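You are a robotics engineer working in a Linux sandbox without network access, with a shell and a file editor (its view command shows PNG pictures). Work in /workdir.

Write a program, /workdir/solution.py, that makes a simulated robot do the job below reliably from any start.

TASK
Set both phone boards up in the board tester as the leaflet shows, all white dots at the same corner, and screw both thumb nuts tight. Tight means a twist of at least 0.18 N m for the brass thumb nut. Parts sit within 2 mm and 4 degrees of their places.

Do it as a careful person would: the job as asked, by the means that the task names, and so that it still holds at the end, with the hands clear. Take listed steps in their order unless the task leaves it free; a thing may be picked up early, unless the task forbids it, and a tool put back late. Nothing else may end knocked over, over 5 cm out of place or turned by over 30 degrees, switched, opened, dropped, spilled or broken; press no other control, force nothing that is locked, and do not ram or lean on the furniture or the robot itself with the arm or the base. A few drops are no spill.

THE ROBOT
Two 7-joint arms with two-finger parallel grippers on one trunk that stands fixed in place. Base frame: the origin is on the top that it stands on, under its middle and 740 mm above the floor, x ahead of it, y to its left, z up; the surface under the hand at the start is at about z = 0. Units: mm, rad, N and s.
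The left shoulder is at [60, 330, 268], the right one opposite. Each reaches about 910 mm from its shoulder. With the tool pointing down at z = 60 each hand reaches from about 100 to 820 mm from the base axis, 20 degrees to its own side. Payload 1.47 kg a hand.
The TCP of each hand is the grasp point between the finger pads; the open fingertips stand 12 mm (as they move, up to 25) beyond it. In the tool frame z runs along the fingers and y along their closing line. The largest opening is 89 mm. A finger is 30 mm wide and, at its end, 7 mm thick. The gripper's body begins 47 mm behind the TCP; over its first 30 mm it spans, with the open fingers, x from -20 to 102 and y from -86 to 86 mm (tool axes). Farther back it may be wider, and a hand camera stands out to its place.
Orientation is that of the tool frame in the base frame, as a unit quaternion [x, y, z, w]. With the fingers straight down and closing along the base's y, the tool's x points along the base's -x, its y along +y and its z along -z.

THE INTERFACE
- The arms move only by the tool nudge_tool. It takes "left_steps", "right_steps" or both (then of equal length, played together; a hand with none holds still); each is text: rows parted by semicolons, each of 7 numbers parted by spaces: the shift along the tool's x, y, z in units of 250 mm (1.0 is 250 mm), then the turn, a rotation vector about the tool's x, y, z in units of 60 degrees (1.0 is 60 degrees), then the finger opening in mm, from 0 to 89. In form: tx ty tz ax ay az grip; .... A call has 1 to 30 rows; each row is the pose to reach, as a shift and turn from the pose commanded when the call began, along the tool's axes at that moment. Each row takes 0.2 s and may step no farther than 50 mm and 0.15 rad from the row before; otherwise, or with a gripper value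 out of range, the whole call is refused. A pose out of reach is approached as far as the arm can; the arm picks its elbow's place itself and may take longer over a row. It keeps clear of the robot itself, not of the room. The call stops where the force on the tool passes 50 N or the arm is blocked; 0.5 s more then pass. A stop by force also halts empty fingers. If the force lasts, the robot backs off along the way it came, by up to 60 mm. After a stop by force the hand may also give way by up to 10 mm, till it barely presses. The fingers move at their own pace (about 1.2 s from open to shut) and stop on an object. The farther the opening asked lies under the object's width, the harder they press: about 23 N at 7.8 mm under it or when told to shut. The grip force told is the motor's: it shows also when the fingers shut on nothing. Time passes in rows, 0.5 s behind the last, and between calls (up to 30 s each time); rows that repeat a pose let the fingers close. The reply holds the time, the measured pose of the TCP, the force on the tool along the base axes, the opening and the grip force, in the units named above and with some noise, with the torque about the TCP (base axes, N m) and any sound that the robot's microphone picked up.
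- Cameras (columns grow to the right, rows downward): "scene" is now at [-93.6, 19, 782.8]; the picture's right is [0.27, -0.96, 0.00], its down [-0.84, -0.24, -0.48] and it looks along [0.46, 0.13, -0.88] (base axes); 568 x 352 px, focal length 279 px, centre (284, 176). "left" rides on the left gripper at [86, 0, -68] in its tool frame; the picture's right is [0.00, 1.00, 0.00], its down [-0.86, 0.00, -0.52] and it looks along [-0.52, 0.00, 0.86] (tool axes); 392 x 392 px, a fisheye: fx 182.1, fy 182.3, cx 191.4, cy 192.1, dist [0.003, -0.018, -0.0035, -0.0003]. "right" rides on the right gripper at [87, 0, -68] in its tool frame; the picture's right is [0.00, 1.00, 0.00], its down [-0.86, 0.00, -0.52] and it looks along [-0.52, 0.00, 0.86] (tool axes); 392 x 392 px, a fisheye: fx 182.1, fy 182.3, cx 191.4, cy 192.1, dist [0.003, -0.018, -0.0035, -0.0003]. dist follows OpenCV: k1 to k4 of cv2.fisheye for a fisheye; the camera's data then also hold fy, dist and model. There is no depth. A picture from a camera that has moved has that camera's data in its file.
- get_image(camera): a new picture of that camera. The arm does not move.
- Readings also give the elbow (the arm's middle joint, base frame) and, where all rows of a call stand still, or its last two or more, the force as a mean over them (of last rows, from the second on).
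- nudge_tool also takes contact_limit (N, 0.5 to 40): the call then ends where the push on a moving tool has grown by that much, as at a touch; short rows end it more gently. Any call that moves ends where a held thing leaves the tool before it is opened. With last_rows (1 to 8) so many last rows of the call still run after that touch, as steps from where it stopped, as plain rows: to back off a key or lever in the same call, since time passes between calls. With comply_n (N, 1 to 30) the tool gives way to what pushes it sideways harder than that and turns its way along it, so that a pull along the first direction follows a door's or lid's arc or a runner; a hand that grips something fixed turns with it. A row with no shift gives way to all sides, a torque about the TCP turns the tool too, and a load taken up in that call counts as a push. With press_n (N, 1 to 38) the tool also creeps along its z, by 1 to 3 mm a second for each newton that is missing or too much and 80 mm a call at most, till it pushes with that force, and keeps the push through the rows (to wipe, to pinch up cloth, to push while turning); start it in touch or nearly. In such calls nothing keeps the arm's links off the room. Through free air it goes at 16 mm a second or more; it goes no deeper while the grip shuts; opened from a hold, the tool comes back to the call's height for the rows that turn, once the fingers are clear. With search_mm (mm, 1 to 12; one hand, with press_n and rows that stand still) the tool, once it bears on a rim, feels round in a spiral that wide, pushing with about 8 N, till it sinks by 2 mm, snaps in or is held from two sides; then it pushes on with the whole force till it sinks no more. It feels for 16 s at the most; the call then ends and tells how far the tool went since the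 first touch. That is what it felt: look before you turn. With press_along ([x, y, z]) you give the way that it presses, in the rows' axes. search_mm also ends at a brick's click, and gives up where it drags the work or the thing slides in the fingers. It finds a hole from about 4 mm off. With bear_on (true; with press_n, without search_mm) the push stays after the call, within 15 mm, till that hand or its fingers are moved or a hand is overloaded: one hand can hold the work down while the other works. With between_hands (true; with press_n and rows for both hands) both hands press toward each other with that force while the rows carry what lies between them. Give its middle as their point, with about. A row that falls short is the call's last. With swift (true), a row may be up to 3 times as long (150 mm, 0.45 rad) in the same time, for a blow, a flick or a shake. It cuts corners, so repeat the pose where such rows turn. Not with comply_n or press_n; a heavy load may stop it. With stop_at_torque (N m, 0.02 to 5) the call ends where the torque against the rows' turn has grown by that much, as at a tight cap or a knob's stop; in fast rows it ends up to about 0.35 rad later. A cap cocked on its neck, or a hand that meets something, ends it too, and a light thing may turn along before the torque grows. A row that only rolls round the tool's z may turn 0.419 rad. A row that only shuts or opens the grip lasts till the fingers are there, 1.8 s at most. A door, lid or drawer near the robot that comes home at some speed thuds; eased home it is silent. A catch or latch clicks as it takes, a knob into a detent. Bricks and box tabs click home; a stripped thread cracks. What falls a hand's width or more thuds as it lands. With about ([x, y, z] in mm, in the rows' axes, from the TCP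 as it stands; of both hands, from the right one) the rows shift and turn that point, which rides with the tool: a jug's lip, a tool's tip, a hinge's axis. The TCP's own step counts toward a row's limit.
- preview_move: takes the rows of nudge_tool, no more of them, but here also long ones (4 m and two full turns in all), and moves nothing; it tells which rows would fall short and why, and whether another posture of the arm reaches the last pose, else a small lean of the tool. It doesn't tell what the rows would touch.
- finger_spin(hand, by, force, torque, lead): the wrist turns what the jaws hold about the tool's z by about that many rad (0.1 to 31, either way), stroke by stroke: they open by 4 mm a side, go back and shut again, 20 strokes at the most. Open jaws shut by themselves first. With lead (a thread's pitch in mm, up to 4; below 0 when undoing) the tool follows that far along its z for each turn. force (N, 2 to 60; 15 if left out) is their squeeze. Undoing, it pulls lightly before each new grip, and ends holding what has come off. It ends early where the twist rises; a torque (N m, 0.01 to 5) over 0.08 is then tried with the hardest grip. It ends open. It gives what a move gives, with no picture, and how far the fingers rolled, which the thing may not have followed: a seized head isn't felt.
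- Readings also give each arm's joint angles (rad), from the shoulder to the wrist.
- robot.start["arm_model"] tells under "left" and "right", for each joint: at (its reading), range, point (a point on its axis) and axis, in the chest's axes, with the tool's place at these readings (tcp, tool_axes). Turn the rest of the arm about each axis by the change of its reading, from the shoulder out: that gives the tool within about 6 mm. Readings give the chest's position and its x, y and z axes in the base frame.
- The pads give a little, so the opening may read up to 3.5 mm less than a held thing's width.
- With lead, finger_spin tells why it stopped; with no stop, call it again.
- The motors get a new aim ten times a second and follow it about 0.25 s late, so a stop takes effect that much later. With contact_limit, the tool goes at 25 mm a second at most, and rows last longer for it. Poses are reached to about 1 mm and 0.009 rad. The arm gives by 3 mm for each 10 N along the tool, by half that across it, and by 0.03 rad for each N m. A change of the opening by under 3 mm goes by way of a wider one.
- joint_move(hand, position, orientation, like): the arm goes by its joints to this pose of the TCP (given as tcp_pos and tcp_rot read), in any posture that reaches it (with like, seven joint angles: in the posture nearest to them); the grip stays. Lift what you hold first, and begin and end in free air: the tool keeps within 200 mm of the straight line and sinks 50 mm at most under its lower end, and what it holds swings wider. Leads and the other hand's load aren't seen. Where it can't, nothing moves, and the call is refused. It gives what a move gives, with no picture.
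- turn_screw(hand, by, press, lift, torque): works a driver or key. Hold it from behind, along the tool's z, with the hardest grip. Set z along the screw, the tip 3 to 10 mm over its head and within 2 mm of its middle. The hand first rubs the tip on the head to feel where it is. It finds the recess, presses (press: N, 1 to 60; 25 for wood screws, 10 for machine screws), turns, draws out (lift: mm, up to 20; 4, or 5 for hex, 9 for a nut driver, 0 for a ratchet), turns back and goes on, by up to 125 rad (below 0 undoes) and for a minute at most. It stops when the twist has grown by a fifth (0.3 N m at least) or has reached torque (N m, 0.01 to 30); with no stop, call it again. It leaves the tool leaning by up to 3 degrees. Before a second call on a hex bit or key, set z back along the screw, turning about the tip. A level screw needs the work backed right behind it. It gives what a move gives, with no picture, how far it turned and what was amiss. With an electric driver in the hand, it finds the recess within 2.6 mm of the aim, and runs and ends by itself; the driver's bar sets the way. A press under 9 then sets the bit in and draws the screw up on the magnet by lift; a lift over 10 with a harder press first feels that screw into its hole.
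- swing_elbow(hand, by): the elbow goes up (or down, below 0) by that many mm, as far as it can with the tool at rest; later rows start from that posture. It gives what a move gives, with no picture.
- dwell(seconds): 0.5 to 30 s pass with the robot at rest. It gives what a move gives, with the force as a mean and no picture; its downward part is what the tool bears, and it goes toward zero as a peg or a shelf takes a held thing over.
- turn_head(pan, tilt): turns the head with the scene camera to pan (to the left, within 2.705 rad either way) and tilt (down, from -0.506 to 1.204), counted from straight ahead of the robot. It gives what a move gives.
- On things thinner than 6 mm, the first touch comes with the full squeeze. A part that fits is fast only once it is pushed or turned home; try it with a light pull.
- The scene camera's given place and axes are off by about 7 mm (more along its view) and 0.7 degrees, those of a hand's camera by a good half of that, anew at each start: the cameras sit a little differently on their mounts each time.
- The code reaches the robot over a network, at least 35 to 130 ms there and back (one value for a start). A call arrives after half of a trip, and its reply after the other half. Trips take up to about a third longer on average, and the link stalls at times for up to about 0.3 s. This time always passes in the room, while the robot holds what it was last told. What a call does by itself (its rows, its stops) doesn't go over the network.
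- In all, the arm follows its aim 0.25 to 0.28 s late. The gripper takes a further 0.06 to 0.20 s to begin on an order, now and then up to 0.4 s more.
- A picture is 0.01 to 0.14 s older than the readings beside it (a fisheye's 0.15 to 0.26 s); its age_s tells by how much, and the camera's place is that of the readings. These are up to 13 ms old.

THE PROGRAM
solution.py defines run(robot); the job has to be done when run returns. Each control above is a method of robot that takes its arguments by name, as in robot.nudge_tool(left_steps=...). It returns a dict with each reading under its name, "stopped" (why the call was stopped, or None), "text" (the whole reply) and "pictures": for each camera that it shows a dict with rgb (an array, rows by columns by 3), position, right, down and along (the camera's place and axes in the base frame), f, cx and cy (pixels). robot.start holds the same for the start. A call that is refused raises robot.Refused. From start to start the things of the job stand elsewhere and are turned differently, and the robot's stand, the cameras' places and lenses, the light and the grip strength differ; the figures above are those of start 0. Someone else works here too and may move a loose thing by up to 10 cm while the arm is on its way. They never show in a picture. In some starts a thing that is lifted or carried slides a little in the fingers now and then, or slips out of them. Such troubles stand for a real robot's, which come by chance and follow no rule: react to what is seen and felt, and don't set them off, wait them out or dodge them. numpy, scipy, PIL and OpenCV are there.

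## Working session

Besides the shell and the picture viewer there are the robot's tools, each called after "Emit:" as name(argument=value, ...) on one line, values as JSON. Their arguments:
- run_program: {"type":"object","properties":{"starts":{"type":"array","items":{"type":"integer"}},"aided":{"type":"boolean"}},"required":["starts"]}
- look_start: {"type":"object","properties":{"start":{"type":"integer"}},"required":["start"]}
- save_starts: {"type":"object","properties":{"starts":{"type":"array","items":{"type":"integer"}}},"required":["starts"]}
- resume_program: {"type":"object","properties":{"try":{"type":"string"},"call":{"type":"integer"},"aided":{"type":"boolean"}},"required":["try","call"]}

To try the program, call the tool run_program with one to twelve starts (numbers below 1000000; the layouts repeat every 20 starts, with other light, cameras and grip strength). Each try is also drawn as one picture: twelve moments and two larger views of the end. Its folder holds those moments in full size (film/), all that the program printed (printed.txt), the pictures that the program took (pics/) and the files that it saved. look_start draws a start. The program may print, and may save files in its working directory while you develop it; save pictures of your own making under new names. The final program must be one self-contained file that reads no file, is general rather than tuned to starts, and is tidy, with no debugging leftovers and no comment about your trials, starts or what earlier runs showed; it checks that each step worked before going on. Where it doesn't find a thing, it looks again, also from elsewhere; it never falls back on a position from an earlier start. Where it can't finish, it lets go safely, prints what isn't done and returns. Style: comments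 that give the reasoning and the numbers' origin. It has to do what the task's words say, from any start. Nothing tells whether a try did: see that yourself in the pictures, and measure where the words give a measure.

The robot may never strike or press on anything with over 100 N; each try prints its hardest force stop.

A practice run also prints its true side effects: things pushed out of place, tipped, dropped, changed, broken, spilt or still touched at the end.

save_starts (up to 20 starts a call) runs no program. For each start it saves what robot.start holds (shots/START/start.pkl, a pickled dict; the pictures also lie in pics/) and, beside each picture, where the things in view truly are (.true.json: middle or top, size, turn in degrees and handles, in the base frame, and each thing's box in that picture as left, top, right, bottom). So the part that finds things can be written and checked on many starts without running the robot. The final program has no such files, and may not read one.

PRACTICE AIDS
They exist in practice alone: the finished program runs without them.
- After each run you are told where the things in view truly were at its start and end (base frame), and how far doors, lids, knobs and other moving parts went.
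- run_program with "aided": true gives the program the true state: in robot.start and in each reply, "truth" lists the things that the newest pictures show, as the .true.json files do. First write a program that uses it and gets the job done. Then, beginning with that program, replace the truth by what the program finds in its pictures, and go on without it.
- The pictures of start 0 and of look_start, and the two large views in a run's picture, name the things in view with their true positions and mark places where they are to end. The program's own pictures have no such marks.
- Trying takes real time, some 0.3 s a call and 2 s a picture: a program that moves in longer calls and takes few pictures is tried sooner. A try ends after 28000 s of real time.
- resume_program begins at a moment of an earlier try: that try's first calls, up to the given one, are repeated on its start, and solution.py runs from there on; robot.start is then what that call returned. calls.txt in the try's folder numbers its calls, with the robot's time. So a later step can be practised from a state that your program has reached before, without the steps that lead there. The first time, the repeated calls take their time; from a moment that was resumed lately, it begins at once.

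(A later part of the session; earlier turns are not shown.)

```bash
cd /workdir; ls; ls runs tmp src; cat build.sh; cat src/a_head.py
```

```text
__pycache__
body.py
build.sh
lib0.py
pics
runs
shots
solution.py
src
start0
tmp
runs:
002_start0
003_start0
004_start0
005_start0
006_start17
006_start5
007_start0
008_start0
009_start0

src:
a_head.py
b_vision.py
c_arm.py
d_job.py
dev.py

tmp:
a.png
b.png
col.py
e1.py
e2.py
fit0.pkl
fit0.py
kin.py
layouts.json
lib.py
m0.png
m1.png
mont.py
o1.py
sv.py
t1.py
t2.py
t3.py
t4.py
t5.py
t6.py
view.py
#!/bin/sh
# ./build.sh [dev [experiment.py]]
cd /workdir
cat src/a_head.py src/b_vision.py src/c_arm.py src/d_job.py > solution.py
[ "$1" = dev ] && cat src/dev.py >> solution.py
[ -n "$2" ] && cat "$2" >> solution.py
python3 -m py_compile solution.py && echo built
"""Set both phone boards up in the board tester and screw its two thumb nuts tight.

The leaflet's order is: black locating plate, green signal board, orange pin plate, blue
logic board, red pressure plate, two brass nuts. All white dots lie at one corner and the
boards' narrow tabs point away from it.

Things are found by colour in the hand cameras' pictures and then measured by fitting their
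edges. Each part is looked at again just before it is taken, in the hand just before it is
set down, and in its place afterwards; a part that is not where it belongs is taken again.

Units are mm, rad and N. A pose is a 4 x 4 matrix in the base frame.
"""
from dataclasses import dataclass

import cv2
import numpy as np
from scipy.ndimage import gaussian_filter1d, map_coordinates
from scipy.optimize import least_squares
from scipy.spatial.transform import Rotation

UP = np.array([0.0, 0.0, 1.0])
inv = np.linalg.inv
norm = np.linalg.norm
rad = np.radians


class Setback(Exception):
    """A step did not work out; a fresh look and another attempt may mend it."""


class Unfinished(Exception):
    """The job cannot go on."""


# ---------------------------------------------------------------------------- geometry

def wrap(angle):
    return (angle + np.pi) % (2 * np.pi) - np.pi


def pose(place=(0, 0, 0), turn=(0, 0, 0)):
    """The pose with this position and rotation vector."""
    result = np.eye(4)
    result[:3, :3] = Rotation.from_rotvec(np.array(turn, float)).as_matrix()
    result[:3, 3] = place
    return result


def level(place, yaw):
    return pose(place, (0, 0, yaw))


def shifted(frame, by):
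    return pose(by) @ frame


def at_height(frame, z):
    return shifted(frame, (0, 0, z - frame[2, 3]))


def apply(frame, points):
    return np.asarray(points, float) @ frame[:3, :3].T + frame[:3, 3]


def turn_of(frame):
    return Rotation.from_matrix(frame[:3, :3]).as_rotvec()


def yaw_of(frame):
    return np.arctan2(frame[1, 0], frame[0, 0])


def tilt_of(frame):
    return np.arccos(np.clip(frame[2, 2], -1, 1))


def apart(a, b):
    """The horizontal distance of two poses."""
    return norm(a[:2, 3] - b[:2, 3])


def turn_between(a, b):
    """The shortest rotation vector that takes unit vector a to b."""
    axis = np.cross(a, b)
    if norm(axis) < 1e-9:
        return np.zeros(3) if a @ b > 0 else np.array([np.pi, 0, 0])
    return axis / norm(axis) * np.arctan2(norm(axis), a @ b)


FLIP = pose(turn=(np.pi, 0, 0))


def tool_pose(place, yaw, lean=(0, 0, 0)):
    """Fingers down, camera side toward yaw, then leant by a rotation vector in tool axes."""
    return level(place, yaw) @ FLIP @ pose(turn=lean)


def yaw_and_lean(tool):
    lean = turn_between(-UP, tool[:3, 2])
    upright = pose(turn=-lean) @ tool
    return yaw_of(upright), upright[:3, :3].T @ lean


# ---------------------------------------------------------------------------- the things
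# A part's frame lies in the middle of its underside, z up, with the white dot toward
# (-x, -y). The sizes were measured in calibrated close-ups and by touch.

def box(x0, x1, y0, y1):
    return np.array([(x0, y0), (x1, y0), (x1, y1), (x0, y1)], float)


def disc(x, y, radius, count=16):
    angle = np.arange(count) * 2 * np.pi / count
    return np.c_[x + radius * np.cos(angle), y + radius * np.sin(angle)]


def edge_points(polygon, top, depth, spacing, inset=0.0):
    """Rows of (x, y, z, outward normal x, y, depth of the side face below that edge)."""
    rows = []
    for a, b in zip(polygon, np.roll(polygon, -1, axis=0)):
        length = norm(b - a)
        way = (b - a) / length
        count = max(1, round((length - 2 * inset) / spacing))
        for s in inset + (np.arange(count) + 0.5) / count * (length - 2 * inset):
            rows.append([*(a + way * s), top, way[1], -way[0], depth])
    return np.array(rows)


def ring_points(x, y, radius, top, depth=0.0, count=10):
    normals = disc(0, 0, 1, count)
    return np.c_[normals * radius + (x, y), np.full(count, top), normals, np.full(count, depth)]


@dataclass(eq=False)
class Shape:
    name: str
    colour: str
    outline: np.ndarray     # counter-clockwise
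    top: float              # height of the main upper face
    edges: np.ndarray       # see edge_points
    patches: list           # (colour, polygon) painted over the main colour
    seat: float = 0.0       # height of the underside in the finished stack
    dot: tuple = None
    thin: bool = False      # its side face shows in the same colour as its top

    @property
    def width(self):
        return np.ptp(self.outline[:, 1])


POST_X = 48.0
POST_TOP = 58.0
BASE_TOP = 20.0
DOT_RADIUS = 3.5


def plate(name, colour, width, top, seat, patches=()):
    outline = box(-60, 60, -width / 2, width / 2)
    dot = (-54.2, 6 - width / 2)
    edges = [edge_points(outline, top, top, 3.5, inset=4), ring_points(*dot, DOT_RADIUS, top),
             ring_points(POST_X, 0, 3.4, top), ring_points(-POST_X, 0, 3.4, top)]
    edges += [edge_points(polygon, top, 0, 3.5, inset=1) for _, polygon in patches]
    return Shape(name, colour, outline, top, np.vstack(edges), list(patches), seat, dot)


def board(name, colour, seat, chips):
    """A 1.2 mm board with chips 1.5 high. These end only 1 mm from its long sides, where
    the two edges would blur into one, so those stretches are left out."""
    outline = np.array([(-31, -13), (31, -13), (31, 3), (19, 3), (19, 13), (-31, 13)], float)
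    rim, edges, patches = edge_points(outline, 1.2, 1.2, 1.5, inset=1), [], []
    for chip_colour, x0, x1 in chips:
        rim = rim[(rim[:, 0] < x0 - 1.5) | (rim[:, 0] > x1 + 1.5)]
        patches.append((chip_colour, box(x0, x1, -12, 12)))
        points = edge_points(patches[-1][1], 2.7, 1.5, 2, inset=1.5)
        edges.append(points[np.abs(points[:, 3]) > 0.5])
    return Shape(name, colour, outline, 1.2, np.vstack([rim, *edges]), patches, seat, thin=True)


BASE = Shape("tester base", "grey", box(-75, 75, -45, 45), BASE_TOP,
             # Its rounded rim shows as an edge 1 mm under its top.
             np.vstack([edge_points(box(-74.85, 74.85, -44.85, 44.85), 19, 19, 4, inset=2),
                        ring_points(-66.8, -36.2, DOT_RADIUS, BASE_TOP)]),
             [(None, box(-64, 64, -30, 30))], dot=(-66.8, -36.2))
LOCATING = plate("locating plate", "black", 52, 6.0, 20.0)
SIGNAL = board("signal board", "green", 26.0, [("grey", -22, -6.1), ("grey", 0.1, 12)])
PIN = plate("pin plate", "orange", 44, 6.0, 29.0)
LOGIC = board("logic board", "blue", 35.0, [("copper", -20, -8.1), ("black", -3, 11)])
PRESSURE = plate("pressure plate", "red", 40, 8.0, 38.0, [(None, box(-14, 14, -7, 7))])
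STACK = [LOCATING, SIGNAL, PIN, LOGIC, PRESSURE]

# The nut is a knurled head on a narrower hub.
NUT_RADIUS, NUT_HEIGHT, HUB_RADIUS, HUB_HEIGHT, BORE_RADIUS = 13.0, 15.0, 7.0, 6.0, 3.2
HEAD_MIDDLE = (HUB_HEIGHT + NUT_HEIGHT) / 2
NUT = Shape("thumb nut", "brass", disc(0, 0, NUT_RADIUS), NUT_HEIGHT,
            np.vstack([ring_points(0, 0, NUT_RADIUS, NUT_HEIGHT, NUT_HEIGHT - HUB_HEIGHT, 40),
                       ring_points(0, 0, BORE_RADIUS, NUT_HEIGHT, count=12)]),
            [(None, disc(0, 0, 4))], seat=46.0, thin=True)

# The leaflet is a sheet 420 wide that leans back by 1 in 2 up to a height of 265.
LEAFLET_HALF, LEAFLET_SLOPE, LEAFLET_TOP = 210.0, 0.5, 265.0


def fingertip(opening):
    """How far the fingertips stand beyond the TCP. They swing on 55 mm links; the formula
    fits touches on the table at openings from 15 to 89 within 0.3 mm."""
    return 25.5 - 55 + np.sqrt(55 ** 2 - (opening / 2 - 8.5) ** 2)


def finger_corners(opening, side):
    """Corners, in the tool frame, of a hull round one finger and its links."""
    tip, pad = fingertip(opening), opening / 2
    section = [(pad, tip), (pad + 8, tip), (pad + 14, tip - 35), (pad + 42, -47), (pad, -47)]
    return np.array([(x, side * y, z) for x in (-15, 15) for y, z in section])


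def hand_corners(opening):
    """Corners of the fingers, the gripper's body and the camera."""
    body = [(x, y, z) for x in (-38, 38) for y in (-65, 65) for z in (-47, -250)]
    camera = [(102, y, z) for y in (-25, 25) for z in (-47, -95)]
    return np.vstack([finger_corners(opening, 1), finger_corners(opening, -1), body, camera])
```

```bash
cd /workdir; cat src/b_vision.py
```

```text
# ---------------------------------------------------------------------------- pictures
# Pictures are balanced so that the table mat has this colour; grey things then come out
# neutral whatever the light and the camera's cast.
MAT = np.array([107.5, 152.4, 127.5])
# Per colour: share of red, share of green, spread of those, range of brightness (mat = 1).
COLOURS = {
    "mat": (0.277, 0.393, 0.022, 0.3, 2.0),
    "wood": (0.405, 0.343, 0.022, 0.4, 2.5),
    "grey": (0.333, 0.333, 0.025, 0.8, 9.0),
    "black": (0.325, 0.328, 0.030, 0.2, 0.85),
    "orange": (0.560, 0.310, 0.045, 0.4, 2.5),
    "red": (0.690, 0.170, 0.075, 0.3, 2.5),
    "blue": (0.190, 0.270, 0.070, 0.3, 2.0),
    "green": (0.260, 0.440, 0.050, 0.25, 1.4),
    "copper": (0.450, 0.310, 0.035, 0.7, 3.0),
    "brass": (0.500, 0.390, 0.050, 0.15, 3.0),
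}


def likeness(image, colour):
    """From 0 to 1: how much each pixel of a balanced image looks like that colour."""
    red, green, spread, darkest, brightest = COLOURS[colour]
    total = image.sum(-1) + 1e-3
    off = np.hypot(image[..., 0] / total - red, image[..., 1] / total - green) / spread
    bright = total / MAT.sum()
    gate = np.clip(np.minimum(bright / darkest - 1, 1 - bright / brightest) * 5 + 0.5, 0, 1)
    return (gate / (1 + (off / 1.5) ** 4)).astype(np.float32)


def balanced(rgb):
    """The white gripper body, always at the picture's foot, gives a first balance that is
    good enough to pick out the mat; the mat then sets colour and brightness."""
    image = rgb.astype(np.float32)
    rows, columns = image.shape[:2]
    body = image[int(0.86 * rows):int(0.94 * rows), int(0.4 * columns):int(0.6 * columns)]
    rough = image / np.median(body.reshape(-1, 3), axis=0)
    red, green, blue = np.moveaxis(rough, -1, 0)
    mat = (green > 1.2 * red) & (green > 1.07 * blue) & (green < 1.4 * blue) & (green > 0.25)
    if mat.sum() < 500:
        return (rough * 225).astype(np.float32)
    return (image / np.median(image[mat], axis=0) * MAT).astype(np.float32)


def camera_pose(picture):
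    axes = np.array([picture["right"], picture["down"], picture["along"]]).T
    return pose(picture["position"], Rotation.from_matrix(axes).as_rotvec())


class View:
    """A hand camera's picture with what is needed to measure in it."""

    def __init__(self, picture, mount, correction, opening):
        self.lens = picture
        self.image = balanced(picture["rgb"])
        self.given = camera_pose(picture)
        self.tool = self.given @ inv(mount)
        self.opening = opening
        self.correct(correction)

    def correct(self, correction):
        """Set the camera's true pose, and mask what the hand itself hides."""
        self.camera = self.given @ correction
        rows, columns = self.image.shape[:2]
        v, u = np.mgrid[:rows, :columns]
        # The image circle ends 195 px from the centre, the gripper's body begins 115 px
        # below it.
        u, v = (u - self.lens["cx"]) / self.lens["f"], (v - self.lens["cy"]) / self.lens["f"]
        self.free = ((np.hypot(u, v) < 1.02) & (v < 0.6)).astype(np.uint8)
        for side in (1, -1):
            self.hide(apply(self.tool, finger_corners(self.opening, side)))

    def hide(self, corners):
        hull = cv2.convexHull(np.round(self.project(corners)).astype(np.int32))
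        cv2.fillConvexPoly(self.free, hull, 0)
        cv2.polylines(self.free, [hull], True, 0, 4)

    def project(self, points, camera=None):
        """Pixels of points in the base frame, by OpenCV's fisheye model."""
        camera = self.camera if camera is None else camera
        local = (points - camera[:3, 3]) @ camera[:3, :3]
        radius = np.hypot(local[..., 0], local[..., 1]) + 1e-9
        angle = np.minimum(np.arctan2(radius, local[..., 2]), 1.5)
        bent = angle * np.polyval([*self.lens["dist"][::-1], 1], angle ** 2) / radius
        return np.stack([self.lens["cx"] + self.lens["f"] * bent * local[..., 0],
                         self.lens["cy"] + self.lens["fy"] * bent * local[..., 1]], -1)

    def shows(self, pixels):
        return map_coordinates(self.free, [pixels[..., 1], pixels[..., 0]], order=0) > 0

    def colours(self, pixels):
        where = [pixels[..., 1], pixels[..., 0]]
        return np.stack([map_coordinates(self.image[..., c], where, order=1, mode="nearest")
                         for c in range(3)], -1)

    def plan(self, area, z, grain):
        """The plane at height z as a map (rows along y, columns along x): each cell's
        place, its colour, and whether the picture shows it."""
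        x, y = np.meshgrid(np.arange(area[0], area[1], grain), np.arange(area[2], area[3], grain))
        places = np.stack([x, y, np.full(x.shape, float(z))], -1)
        pixels = self.project(places).astype(np.float32)
        image = cv2.remap(self.image, pixels, None, cv2.INTER_LINEAR)
        return places, image, cv2.remap(self.free, pixels, None, cv2.INTER_NEAREST) > 0


# ---------------------------------------------------------------------------- finding

def stencil(polygon, yaw, reach, grain):
    """A turned polygon as a mask of 2 * reach + 1 cells a side."""
    mask = np.zeros((2 * reach + 1, 2 * reach + 1), np.uint8)
    corners = (polygon @ level((0, 0, 0), yaw)[:2, :2].T / grain + reach) * 16
    cv2.fillPoly(mask, [np.round(corners).astype(np.int32)], 1, shift=4)
    return mask


def mean_under(field, mask):
    return cv2.filter2D(field, -1, mask.astype(np.float32) / max(mask.sum(), 1),
                        borderType=cv2.BORDER_CONSTANT)


def template_score(fields, shape, yaw, grain):
    """For each cell, how well the shape fits there at this yaw: the share of its face in the
    right colours, less that of a border (3 to 9 mm out, clear of the blur) in them."""
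    reach = int((norm(shape.outline, axis=1).max() + 13) / grain) + 1
    face = stencil(shape.outline, yaw, reach, grain)
    away = cv2.distanceTransform(1 - face, cv2.DIST_L2, 3) * grain
    border = (away > 3) & (away <= 9)
    regions = {}
    for colour, polygon in shape.patches:
        patch = stencil(polygon, yaw, reach, grain)
        face = face * (1 - patch)
        if colour:
            regions[colour] = regions.get(colour, 0) | patch
    regions[shape.colour] = face
    shares = [mean_under(fields[colour], mask).clip(0) for colour, mask in regions.items()]
    # The ground may well share one colour with a board, but not all of them.
    spill = np.min([mean_under(fields[colour], border) for colour in regions], axis=0)
    return np.prod(shares, axis=0) ** (1 / min(len(shares), 2)) - len(shares) * spill


def spot(view, shape, area, z, allowed):
    """Search a view for a shape whose top lies near height z. Returns (score, pose) for the
    best few places; allowed(places) tells where the shape may be."""
    grain = 2.0 if area[1] - area[0] < 300 or shape.thin else 3.0
    places, image, seen = view.plan(area, z, grain)
    names = {shape.colour} | {colour for colour, _ in shape.patches if colour}
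    # What is hidden counts a little as any colour: a part may lie half behind a finger.
    fields = {name: np.where(seen, likeness(image, name), np.float32(0.3)) for name in names}
    length = norm(shape.outline, axis=1).max()
    step = rad(4 if length > 50 else 7.5)
    yaws = [0.0] if shape is NUT else np.arange(0, np.pi if shape.dot else 2 * np.pi, step)
    best, best_yaw = np.zeros(seen.shape), np.zeros(seen.shape)
    for yaw in yaws:
        score = template_score(fields, shape, yaw, grain)
        best_yaw[score > best] = yaw
        best = np.maximum(best, score)
    best *= allowed(places) & seen
    found = []
    while len(found) < 4 and best.max() > 0.1:
        cell = np.unravel_index(np.argmax(best), best.shape)
        found.append((float(best[cell]), level(places[cell] - shape.top * UP, best_yaw[cell])))
        best[norm(places - places[cell], axis=2) < 1.5 * length] = 0
    return found


def dot_contrast(view, shape, where):
    """How much brighter the dot's place is than its surround (0 if hidden)."""
    def brightness(radius):
        ring = np.c_[disc(*shape.dot, radius, 8), np.full(8, shape.top)]
        pixels = view.project(apply(where, ring))
        return np.median(view.colours(pixels).min(-1)) if view.shows(pixels).all() else np.nan
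    return float(np.nan_to_num(1 - brightness(5.2) / (brightness(1.5) + 1e-3)))


def find_leaflet(view):
    """(score, pose) of the middle of the leaflet's foot, x pointing into the leaflet: a
    straight edge with mat before it, paper behind it and mat again past its ends."""
    grain = 4.0
    places, image, seen = view.plan((300, 800, -500, 750), 0, grain)
    mat, paper = likeness(image, "mat") * seen, likeness(image, "grey") * seen
    reach = int((LEAFLET_HALF + 60) / grain)
    best = (0.0, None)
    for yaw in rad(np.arange(-24, 25, 1.5)):
        def mean(field, *limits):
            return mean_under(field, stencil(box(*limits), yaw, reach, grain))
        half = LEAFLET_HALF
        score = (mean(paper, 2, 16, -half, half) - mean(paper, -16, -2, -half, half)
                 - mean(mat, 2, 100, -half, half)
                 - 0.25 * mean(paper, 2, 16, half, half + 40)
                 - 0.25 * mean(paper, 2, 16, -half - 40, -half))
        cell = np.unravel_index(np.argmax(score), score.shape)
        if score[cell] > best[0]:
            best = (float(score[cell]), level(places[cell], yaw))
    return best


# ---------------------------------------------------------------------------- measuring

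def find_edges(view, shape, where, reach):
    """Look for each of the shape's edges within reach pixels of where it is expected.
    Returns the model points that should show, where each was seen, the direction in which
    that tells something, and whether a clear edge was there."""
    points = shape.edges[:, :3].copy()
    depth = shape.edges[:, 5]
    normals = np.c_[shape.edges[:, 3:5], np.zeros(len(points))]
    eye = apply(inv(where), view.camera[:3, 3]) - points
    side = depth * (eye * normals).sum(1) / eye[:, 2]   # the side face's width as seen
    if shape.thin:
        points[side > 0, 2] -= depth[side > 0]
        usable = np.ones(len(points), bool)
    else:
        # A narrow glimpse of the side face would blur into the upper edge.
        usable = (side < 0.4) | (side > 5)
    pixels = view.project(apply(where, points))
    along = view.project(apply(where, points + 0.1 * np.cross(UP, normals))) - pixels
    across = along[:, ::-1] * (1, -1) / (norm(along, axis=1)[:, None] + 1e-9)
    offsets = np.arange(-reach - 2, reach + 2.01, 0.25)
    lines = pixels[:, None] + across[:, None] * offsets[:, None]
    usable &= view.shows(pixels)
    slope = norm(gaussian_filter1d(view.colours(lines), 2.0, axis=1, order=1), axis=2) * 4
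    slope *= view.shows(lines)
    peak = np.zeros(slope.shape, bool)
    peak[:, 1:-1] = (slope[:, 1:-1] >= slope[:, :-2]) & (slope[:, 1:-1] > slope[:, 2:])
    merit = slope * peak * np.exp(-0.5 * (offsets / reach) ** 2) * (np.abs(offsets) <= reach)
    best = np.clip(np.argmax(merit, axis=1), 1, len(offsets) - 2)
    before, top, after = (slope[np.arange(len(best)), best + k] for k in (-1, 0, 1))
    offset = offsets[best] + 0.125 * (before - after) / np.minimum(before - 2 * top + after, -1e-6)
    clear = merit.max(1) > 7    # the pictures' grain gives slopes of about 3 a pixel
    seen = pixels + across * np.clip(offset, -reach, reach)[:, None]
    return points[usable], seen[usable], across[usable], clear[usable]


@dataclass
class Fit:
    where: np.ndarray
    quality: float          # share of the expected edge points seen within 0.7 px
    count: int              # number of those points
    correction: np.ndarray  # further correction of the camera's pose

    @property
    def good(self):
        return self.quality > 0.6 and self.count > 20


# How far a fit may leave its starting pose, as standard deviations of x, y, z and the turns.
FLAT = (30, 30, 0.01, 1e-4, 1e-4, 0.5)
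ANY_HEIGHT = (30, 30, 10, 1e-4, 1e-4, 0.5)
IN_HAND = (5, 2, 2, 0.005, 0.02, 0.02)
ANY_POSE = (30, 30, 10, 0.2, 0.2, 0.5)
# The task puts the hand cameras' mounting error at a good half of 7 mm and 0.7 degrees.
MOUNT_SPREAD = (4, 4, 4, 0.01, 0.01, 0.01)


def fit_edges(views, shape, start, spread, reaches=(4, 2.5, 1.5, 1.5), calibrate=False):
    """Move the shape (and, to calibrate, the camera on its mount) till its edges lie on
    those in the views."""
    spread = np.array([*spread, *(MOUNT_SPREAD if calibrate else ())], float)
    cameras = [view.camera for view in views]

    def unpack(x):
        x = x * spread
        return start @ pose(x[:3], x[3:6]), pose(x[6:9], x[9:]) if calibrate else np.eye(4)

    def misses(x):
        where, correction = unpack(x)
        return np.concatenate([
            ((view.project(apply(where, points), camera @ correction) - seen) * across).sum(1)
            for view, camera, (points, seen, across, _) in zip(views, cameras, edges)])

    x = np.zeros(len(spread))
    for reach in reaches:
        where, correction = unpack(x)
        edges = []
        for view, camera in zip(views, cameras):
            view.camera = camera @ correction
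            edges.append(find_edges(view, shape, where, reach))
            view.camera = camera
        clear = np.concatenate([item[3] for item in edges])
        if clear.sum() < 8:
            return Fit(start, 0.0, 0, np.eye(4))
        # Neighbouring points err alike, so the prior counts as if a point were good to 0.6 px.
        x = least_squares(lambda x: np.r_[misses(x)[clear], 0.6 * x], x, x_scale="jac",
                          loss="cauchy", f_scale=reach / 3.5, max_nfev=15).x
    hits = clear & (np.abs(misses(x)) < 0.7)
    where, correction = unpack(x)
    return Fit(where, float(hits.mean()), int(hits.sum()), correction)


def best_fit(view, shape, starts, spread):
    return max((fit_edges([view], shape, start, spread, (4, 2.5, 1.5)) for start in starts),
               key=lambda fit: fit.count)


def measure(view, shape, rough):
    """The best fit near a rough pose: lying flat if that fits, else leaning on something.
    The dot, or a board's own pattern, tells which way round a part lies."""
    along = [rough @ pose((x, 0, 0)) for x in (0, -3, 3)]
    fit = best_fit(view, shape, along, ANY_HEIGHT)
    if fit.quality < 0.8 and shape in STACK:
        leans = [fit.where @ pose(turn=(x, y, 0)) for x in (-0.25, 0, 0.25) for y in (-0.2, 0, 0.2)]
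        leaning = best_fit(view, shape, leans, ANY_POSE)
        fit = leaning if leaning.count > 1.15 * fit.count else fit
    if shape.dot:
        options = (fit.where, fit.where @ level((0, 0, 0), np.pi))
        contrasts = [dot_contrast(view, shape, option) for option in options]
        if abs(contrasts[0] - contrasts[1]) < 0.08:
            return Fit(fit.where, 0.0, 0, np.eye(4))
        spread = ANY_POSE if tilt_of(fit.where) > 0.01 else ANY_HEIGHT
        fit = fit_edges([view], shape, options[np.argmax(contrasts)], spread, (2, 1.5))
    return fit


def measure_held(view, shape, expected):
    """The fit of a part in the hand, which may have slid or swung between the pads."""
    fit = fit_edges([view], shape, expected, IN_HAND)
    if fit.quality < 0.85:
        slides = [view.tool @ pose((x, 0, z), (0, swing, 0)) @ inv(view.tool) @ expected
                  for x in (-8, -4, 0, 4, 8) for z in (0, 3) for swing in (-0.12, 0, 0.12)]
        slid = best_fit(view, shape, slides, ANY_POSE)
        fit = slid if slid.count > 1.1 * fit.count else fit
    return fit


def fit_nut(views, near):
    """A nut's pose however it lies, from its brass silhouette and dark bore in a few views.
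    Returns the pose and the mean squared misfit."""
    ways = disc(0, 0, 1, 24)
    rim = np.c_[disc(0, 0, 1, 24), np.zeros(24)]
    head = np.vstack([rim * NUT_RADIUS + z * UP for z in (HUB_HEIGHT, NUT_HEIGHT)])
    hub = np.vstack([rim * HUB_RADIUS + z * UP for z in (0, HUB_HEIGHT)])
    patches, sights = [], []
    for view in views:
        brass = likeness(view.image, "brass") * view.free
        middle = view.project(near)
        size = 15 * view.lens["f"] / norm(view.camera[:3, 3] - near)
        grid = np.mgrid[:brass.shape[0], :brass.shape[1]][::-1].reshape(2, -1).T
        for _ in range(4):      # slide onto the middle of the brass
            close = grid[norm(grid - middle, axis=1) < 1.2 * size]
            weight = brass[close[:, 1], close[:, 0]] + 1e-6
            middle = weight @ close / weight.sum() if len(close) else middle
        pixels = grid[(norm(grid - middle, axis=1) < 1.3 * size) & (grid.sum(1) % 2 == 0)]
        pixels = pixels[view.shows(pixels)]
        if len(pixels) < 50:
            continue
        seen = brass[pixels[:, 1], pixels[:, 0]]
        # The bore is far darker than the brass round it.
        bright = view.image.mean(-1).clip(0, 255).astype(np.uint8)
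        dark = 1 - bright / (cv2.medianBlur(bright, int(size) | 1) + 1.0)
        seen = seen * np.clip(1.6 - 3.5 * dark[pixels[:, 1], pixels[:, 0]], 0, 1)
        patches.append((view, pixels @ ways.T, seen))
        sights.append((view, middle))
    if len(patches) < 2:
        return level(near, 0), 1.0
    centre = least_squares(lambda p: np.concatenate([view.project(p) - middle
                                                     for view, middle in sights]), near).x

    def placed(x, axis):
        return (pose(centre + x[:3], turn_between(UP, axis)) @ pose(turn=(*x[3:], 0))
                @ pose(-9.3 * UP))     # the nut's centre of mass is 9.3 above its foot

    def misfit(x, axis):
        where = placed(x, axis)
        rows = []
        for view, reach, seen in patches:
            def inside(points):
                limits = (view.project(apply(where, points)) @ ways.T).max(0)
                return 0.5 - 0.5 * np.tanh((reach - limits).max(1))
            from_above = apply(inv(where), view.camera[:3, 3])[2] > HEAD_MIDDLE
            bore = inside(rim * BORE_RADIUS + NUT_HEIGHT * from_above * UP)
            rows.append(np.maximum(inside(head), inside(hub)) * (1 - bore) - seen)
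        return np.concatenate(rows)

    axes = [UP, -UP] + [np.array([*(way * np.sin(tilt)), np.cos(tilt)])
                        for tilt in rad((30, 60, 90, 120)) for way in disc(0, 0, 1, 12)]
    axes.sort(key=lambda axis: norm(misfit(np.zeros(5), axis)))
    results = [(least_squares(misfit, np.zeros(5), args=(axis,), x_scale=(1, 1, 1, 0.1, 0.1),
                              max_nfev=15), axis) for axis in [UP] + axes[:5]]
    best, axis = min(results, key=lambda item: item[0].cost)
    return placed(best.x, axis), float(np.mean(best.fun ** 2))
```

```bash
cd /workdir; cat src/c_arm.py; cat src/dev.py
```

```text
# ---------------------------------------------------------------------------- moving

OPEN = 89.0
HOVER = 100.0   # with the TCP this high, fingertips and load pass 10 mm over the posts
TOUCH = 4.0     # N; well over the force reading's noise, and harmless to a bare board


def line(start, end, turn=None, stride=40.0, swing=0.12):
    """Tool poses from start to end, a stride and a swing apart at most. These stay a fifth
    under a row's limits. The yaw changes by turn, or else the short way round."""
    (yaw, lean), (end_yaw, end_lean) = yaw_and_lean(start), yaw_and_lean(end)
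    turn = wrap(end_yaw - yaw) if turn is None else turn
    shift = end[:3, 3] - start[:3, 3]
    count = int(max(norm(shift) / stride, np.hypot(turn, norm(end_lean - lean)) / swing)) + 1
    return [tool_pose(start[:3, 3] + shift * s, yaw + turn * s, lean + (end_lean - lean) * s)
            for s in np.arange(1, count + 1) / count]


class Arm:
    """One arm with its hand and camera. Every move starts from the measured pose."""

    def __init__(self, robot, side):
        self.robot, self.side = robot, side
        self.sign = 1 if side == "left" else -1
        self.shoulder = np.array([60.0, 330.0 * self.sign])
        self.reply = robot.start
        self.opening = OPEN
        self.mount = inv(self.tool) @ camera_pose(robot.start["pictures"][side])
        self.correction = np.eye(4)
        self.calibrated = False
        self.leaflet = None

    def reading(self, name):
        return self.reply[f"{self.side}_{name}"]

    @property
    def tool(self):
        turn = Rotation.from_quat(self.reading("tcp_rot")).as_rotvec()
        return pose(self.reading("tcp_pos"), turn)

    @property
    def gap(self):
        return self.reading("finger_gap")

    def view(self, picture):
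        return View(picture, self.mount, self.correction, self.gap)

    def look(self):
        self.play([self.tool])      # a picture is up to 0.26 s old: let the arm come to rest
        return self.view(self.robot.get_image(camera=self.side)["pictures"][self.side])

    def rows(self, poses):
        """The poses as rows, their rotation vectors running on past half a circle."""
        rows, turn = [], np.zeros(3)
        for item in poses:
            step = inv(self.tool) @ item
            short = turn_of(step)
            around = short * (1 - 2 * np.pi / (norm(short) + 1e-9))
            turn = around if norm(turn) > 2 and short @ turn < 0 else short
            values = (*step[:3, 3] / 250, *turn / rad(60), self.opening)
            rows.append(" ".join(f"{value:.6f}" for value in values))
        return {f"{self.side}_steps": ";".join(rows)}

    def play(self, poses, **options):
        """Run through the poses; returns why the robot stopped early, or None. Twenty rows
        a call keep each call's turn under half a circle."""
        for first in range(0, len(poses), 20):
            batch = poses[first:first + 20]
            self.reply = self.robot.nudge_tool(**self.rows(batch), **options)
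            if self.reply["stopped"]:
                return self.reply["stopped"]
            miss = inv(self.tool) @ batch[-1]
            if norm(miss[:3, 3]) > 9 or norm(turn_of(miss)) > 0.028:
                return "it fell short"
        return None

    def move(self, poses):
        reason = self.play(poses)
        if reason:
            raise Setback(f"the {self.side} arm stopped: {reason}")

    def grip(self, opening):
        self.opening = float(np.clip(opening, 0, OPEN))
        self.play([self.tool])

    def rise(self, z=HOVER, stride=15.0):
        if self.tool[2, 3] < z - 2:
            self.move(line(self.tool, at_height(self.tool, z), stride=stride))

    def feel(self, end, limit=TOUCH):
        """Creep to a pose and tell whether something was touched. At 1.5 mm a row the stop's
        delay of 0.25 s adds 2 mm, which the arm's give turns into 6 N."""
        return bool(self.play(line(self.tool, end, stride=1.5), contact_limit=limit))

    def approach(self, end, fall=12.0):
        """Come down on a pose from this height, in steps of 3 mm. The joints stick and then
        jump by almost a millimetre, least so while they keep moving one way; hence each step
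        takes out only part of the sideways miss, and none of a small one."""
        for _ in range(3):
            self.move(line(self.tool, shifted(end, fall * UP), stride=15.0))
            for height in np.arange(fall - 3, -1, -3):
                shift = end[:3, 3] + height * UP - self.tool[:3, 3]
                turn = turn_of(end @ inv(self.tool))
                shift[:2] *= 0.6 if norm(shift[:2]) > 0.3 else 0
                turn *= 0.6 * (np.abs(turn) > 0.004)
                aim = pose(self.tool[:3, 3] + shift, turn) @ pose(turn=turn_of(self.tool))
                self.move(line(self.tool, aim, stride=2.0))
            if apart(self.tool, end) < 0.55 and norm(turn_of(end @ inv(self.tool))) < 0.009:
                break

    def clearance(self, tool, opening=OPEN):
        """The room between the hand and the leaflet, which is too light to be felt."""
        x, y, z = apply(inv(self.leaflet) @ tool, hand_corners(opening)).T
        in_front = (LEAFLET_SLOPE * z - x).min() / np.hypot(1, LEAFLET_SLOPE)
        # Its ends are found less well than its foot: 30 mm are added there.
        return max(in_front, y.min() - LEAFLET_HALF - 30, -y.max() - LEAFLET_HALF - 30,
                   z.min() - LEAFLET_TOP)

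    def bearing(self, tool):
        return np.arctan2(*(tool[:2, 3] - self.shoulder)[::-1])

    def twist(self, tool):
        """About what the last joint reads at this pose; it ends at 175 degrees either way."""
        return wrap(yaw_and_lean(tool)[0] - self.bearing(tool))

    def route(self, end):
        """Up, across and down to a pose, high enough to clear the leaflet and turning the way
        that the wrist allows. Returns the legs as (from, to, turn), or None if out of reach."""
        start = self.tool
        short = wrap(yaw_and_lean(end)[0] - yaw_and_lean(start)[0])
        wrist = (self.sign * self.reading("joint angles")[6]
                 - wrap(self.bearing(end) - self.bearing(start)))
        for turn in sorted((short, short - 2 * np.pi * np.sign(short)),
                           key=lambda turn: abs(wrist + turn)):
            if abs(wrist + turn) > rad(240):    # more than the elbow could make up for
                continue
            for z in np.arange(HOVER, 330, 20):
                up, over = (at_height(item, max(z, item[2, 3])) for item in (start, end))
                if all(self.clearance(item) > 20 for item in line(up, over, turn)):
                    break
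            legs = [(start, up, None), (up, over, turn), (over, end, None)]
            poses = [item for leg in legs for item in line(*leg, stride=150, swing=0.6)]
            if "every row is in reach" in self.robot.preview_move(**self.rows(poses))["text"]:
                return legs
        return None

    def travel(self, end):
        legs = self.route(end)
        if legs is None:
            raise Setback(f"the {self.side} arm cannot get there")
        self.move([item for leg in legs for item in line(*leg, stride=30)])

# ---- dev hooks
import pickle, time, os, traceback
np.set_printoptions(precision=2, suppress=True, linewidth=170)
DEV = dict(n=0, truth={}, t=0.0, t0=time.time(), robot=None)
def desc(T): return '[%.2f %.2f %.2f] yaw %.2f tilt %.1f' % (*T[:3, 3], np.degrees(yaw_of(T)), np.degrees(tilt_of(T)))
def tdesc(T):
    y, l = yaw_and_lean(T)
    return '[%.1f %.1f %.1f] yaw %.1f lean %s' % (*T[:3, 3], np.degrees(y), np.degrees(l[:2]).round(1))
def log(*a): print('%6.1f' % DEV['t'], *a, flush=True)
class Spy:
    def __init__(s, r): s.r = r; s.start = r.start; s.Refused = r.Refused; s.calls = 0
    def __getattr__(s, name):
        f = getattr(s.r, name)
        def g(**kw):
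            rep = f(**kw); s.calls += 1
            DEV['t'] = rep.get('t', DEV['t'])
            if name == 'get_image' and rep.get('truth'): DEV['truth'] = rep['truth']
            if name in ('finger_spin', 'swing_elbow', 'joint_move'):
                log('#%d' % s.calls, name, kw, '\n      ' + ' | '.join(l for l in rep['text'].split('\n') if not l.startswith(('chest', 'head', 'right' if kw['hand'] == 'left' else 'left'))))
            elif name == 'nudge_tool':
                extra = [l for l in rep['text'].split('\n') if not l.startswith(('chest', 'head', 'right', 'left', 't:'))]
                if extra and not (len(extra) == 1 and 'changed by as much' in extra[0]): log('#%d' % s.calls, 'TEXT', extra)
            elif name == 'preview_move' and 'every row' not in rep['text']:
                log('   preview:', rep['text'][:230].replace('\n', ' '))
            return rep
        return g
_look = Arm.look
def look(self):
    v = _look(self); DEV['n'] += 1; v.n = DEV['n']
    pickle.dump(dict(pic=v.lens, mount=self.mount, correction=self.correction, gap=self.gap, truth=DEV['truth']), open('v_%03d.pkl' % v.n, 'wb'))
    log('#%d' % self.robot.calls, 'look', v.n, self.side, tdesc(v.tool), 'j7 %.0f' % np.degrees(self.reading('joint angles')[6]), 'elbow z %.0f' % self.reading('elbow')[2])
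    return v
Arm.look = look
_feel = Arm.feel
def feel(self, end, *a, **k):
    start = self.tool; r = _feel(self, end, *a, **k)
    log('#%d' % self.robot.calls, '  feel from', start[:3, 3] - end[:3, 3], 'TOUCH' if r else 'free', 'miss', self.tool[:3, 3] - end[:3, 3], 'rot', np.degrees(turn_of(self.tool @ inv(end))), 'z %.1f' % self.tool[2, 3], 'F', self.reading('wrist_force'), 'gap', self.gap)
    return r
Arm.feel = feel
_approach = Arm.approach
def approach(self, end, *a):
    c = self.robot.calls; _approach(self, end, *a)
    log('#%d' % self.robot.calls, '  approach in %d calls' % (self.robot.calls - c), 'miss', self.tool[:3, 3] - end[:3, 3], 'rot', np.degrees(turn_of(self.tool @ inv(end))))
Arm.approach = approach
_grip = Arm.grip
def grip(self, o):
    _grip(self, o); log('  grip %.1f' % o, 'gap', self.gap, 'force', self.reading('finger_force'), 'F', self.reading('wrist_force'), 'z %.1f' % self.tool[2, 3])
Arm.grip = grip
def truth_of(shape, near):
    c = [t for t in DEV['truth'] or [] if shape.name in t['name']]
    if not c: return ''
    t = min(c, key=lambda t: norm(np.array(t['centre'][:2]) - near[:2, 3]))
    return 'TRUE %s yaw %s tilt %s z %s' % (t['centre'][:2], t['yaw'], t['tilt'], t['foot_top_z'])
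_depth = [0]
def logged(name):
    f = globals()[name]
    def g(*a, **k):
        _depth[0] += 1
        try: r = f(*a, **k)
        finally: _depth[0] -= 1
        if _depth[0] == 0:
            sh = a[1] if isinstance(a[1], Shape) else NUT
            if isinstance(r, Fit):
                log('  ', name, sh.name, desc(r.where), 'q %.2f n %d' % (r.quality, r.count), truth_of(sh, r.where), ('corr %s %s' % (r.correction[:3, 3], np.degrees(turn_of(r.correction)))) if k.get('calibrate') else '')
            elif name == 'spot':
                log('  ', name, sh.name, ['%.2f %s' % (sc, w[:2, 3]) for sc, w in r])
            elif name == 'fit_nut':
                log('  ', name, desc(r[0]), 'axis', r[0][:3, 2], 'misfit %.4f' % r[1], truth_of(NUT, r[0]))
        return r
    globals()[name] = g
for _n in ('fit_edges', 'measure', 'spot', 'fit_nut', 'measure_held'):
    if _n in globals(): logged(_n)
_setback = Setback.__init__
def setback(self, *a): _setback(self, *a); log('SETBACK', *a)
Setback.__init__ = setback
_run = run
def run(robot):
    spy = Spy(robot)
    try: (experiment if 'experiment' in globals() else _run)(spy)
    except Exception: print(traceback.format_exc())
    log('END real %.0f s, calls %d, looks %d' % (time.time() - DEV['t0'], spy.calls, DEV['n']))
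```

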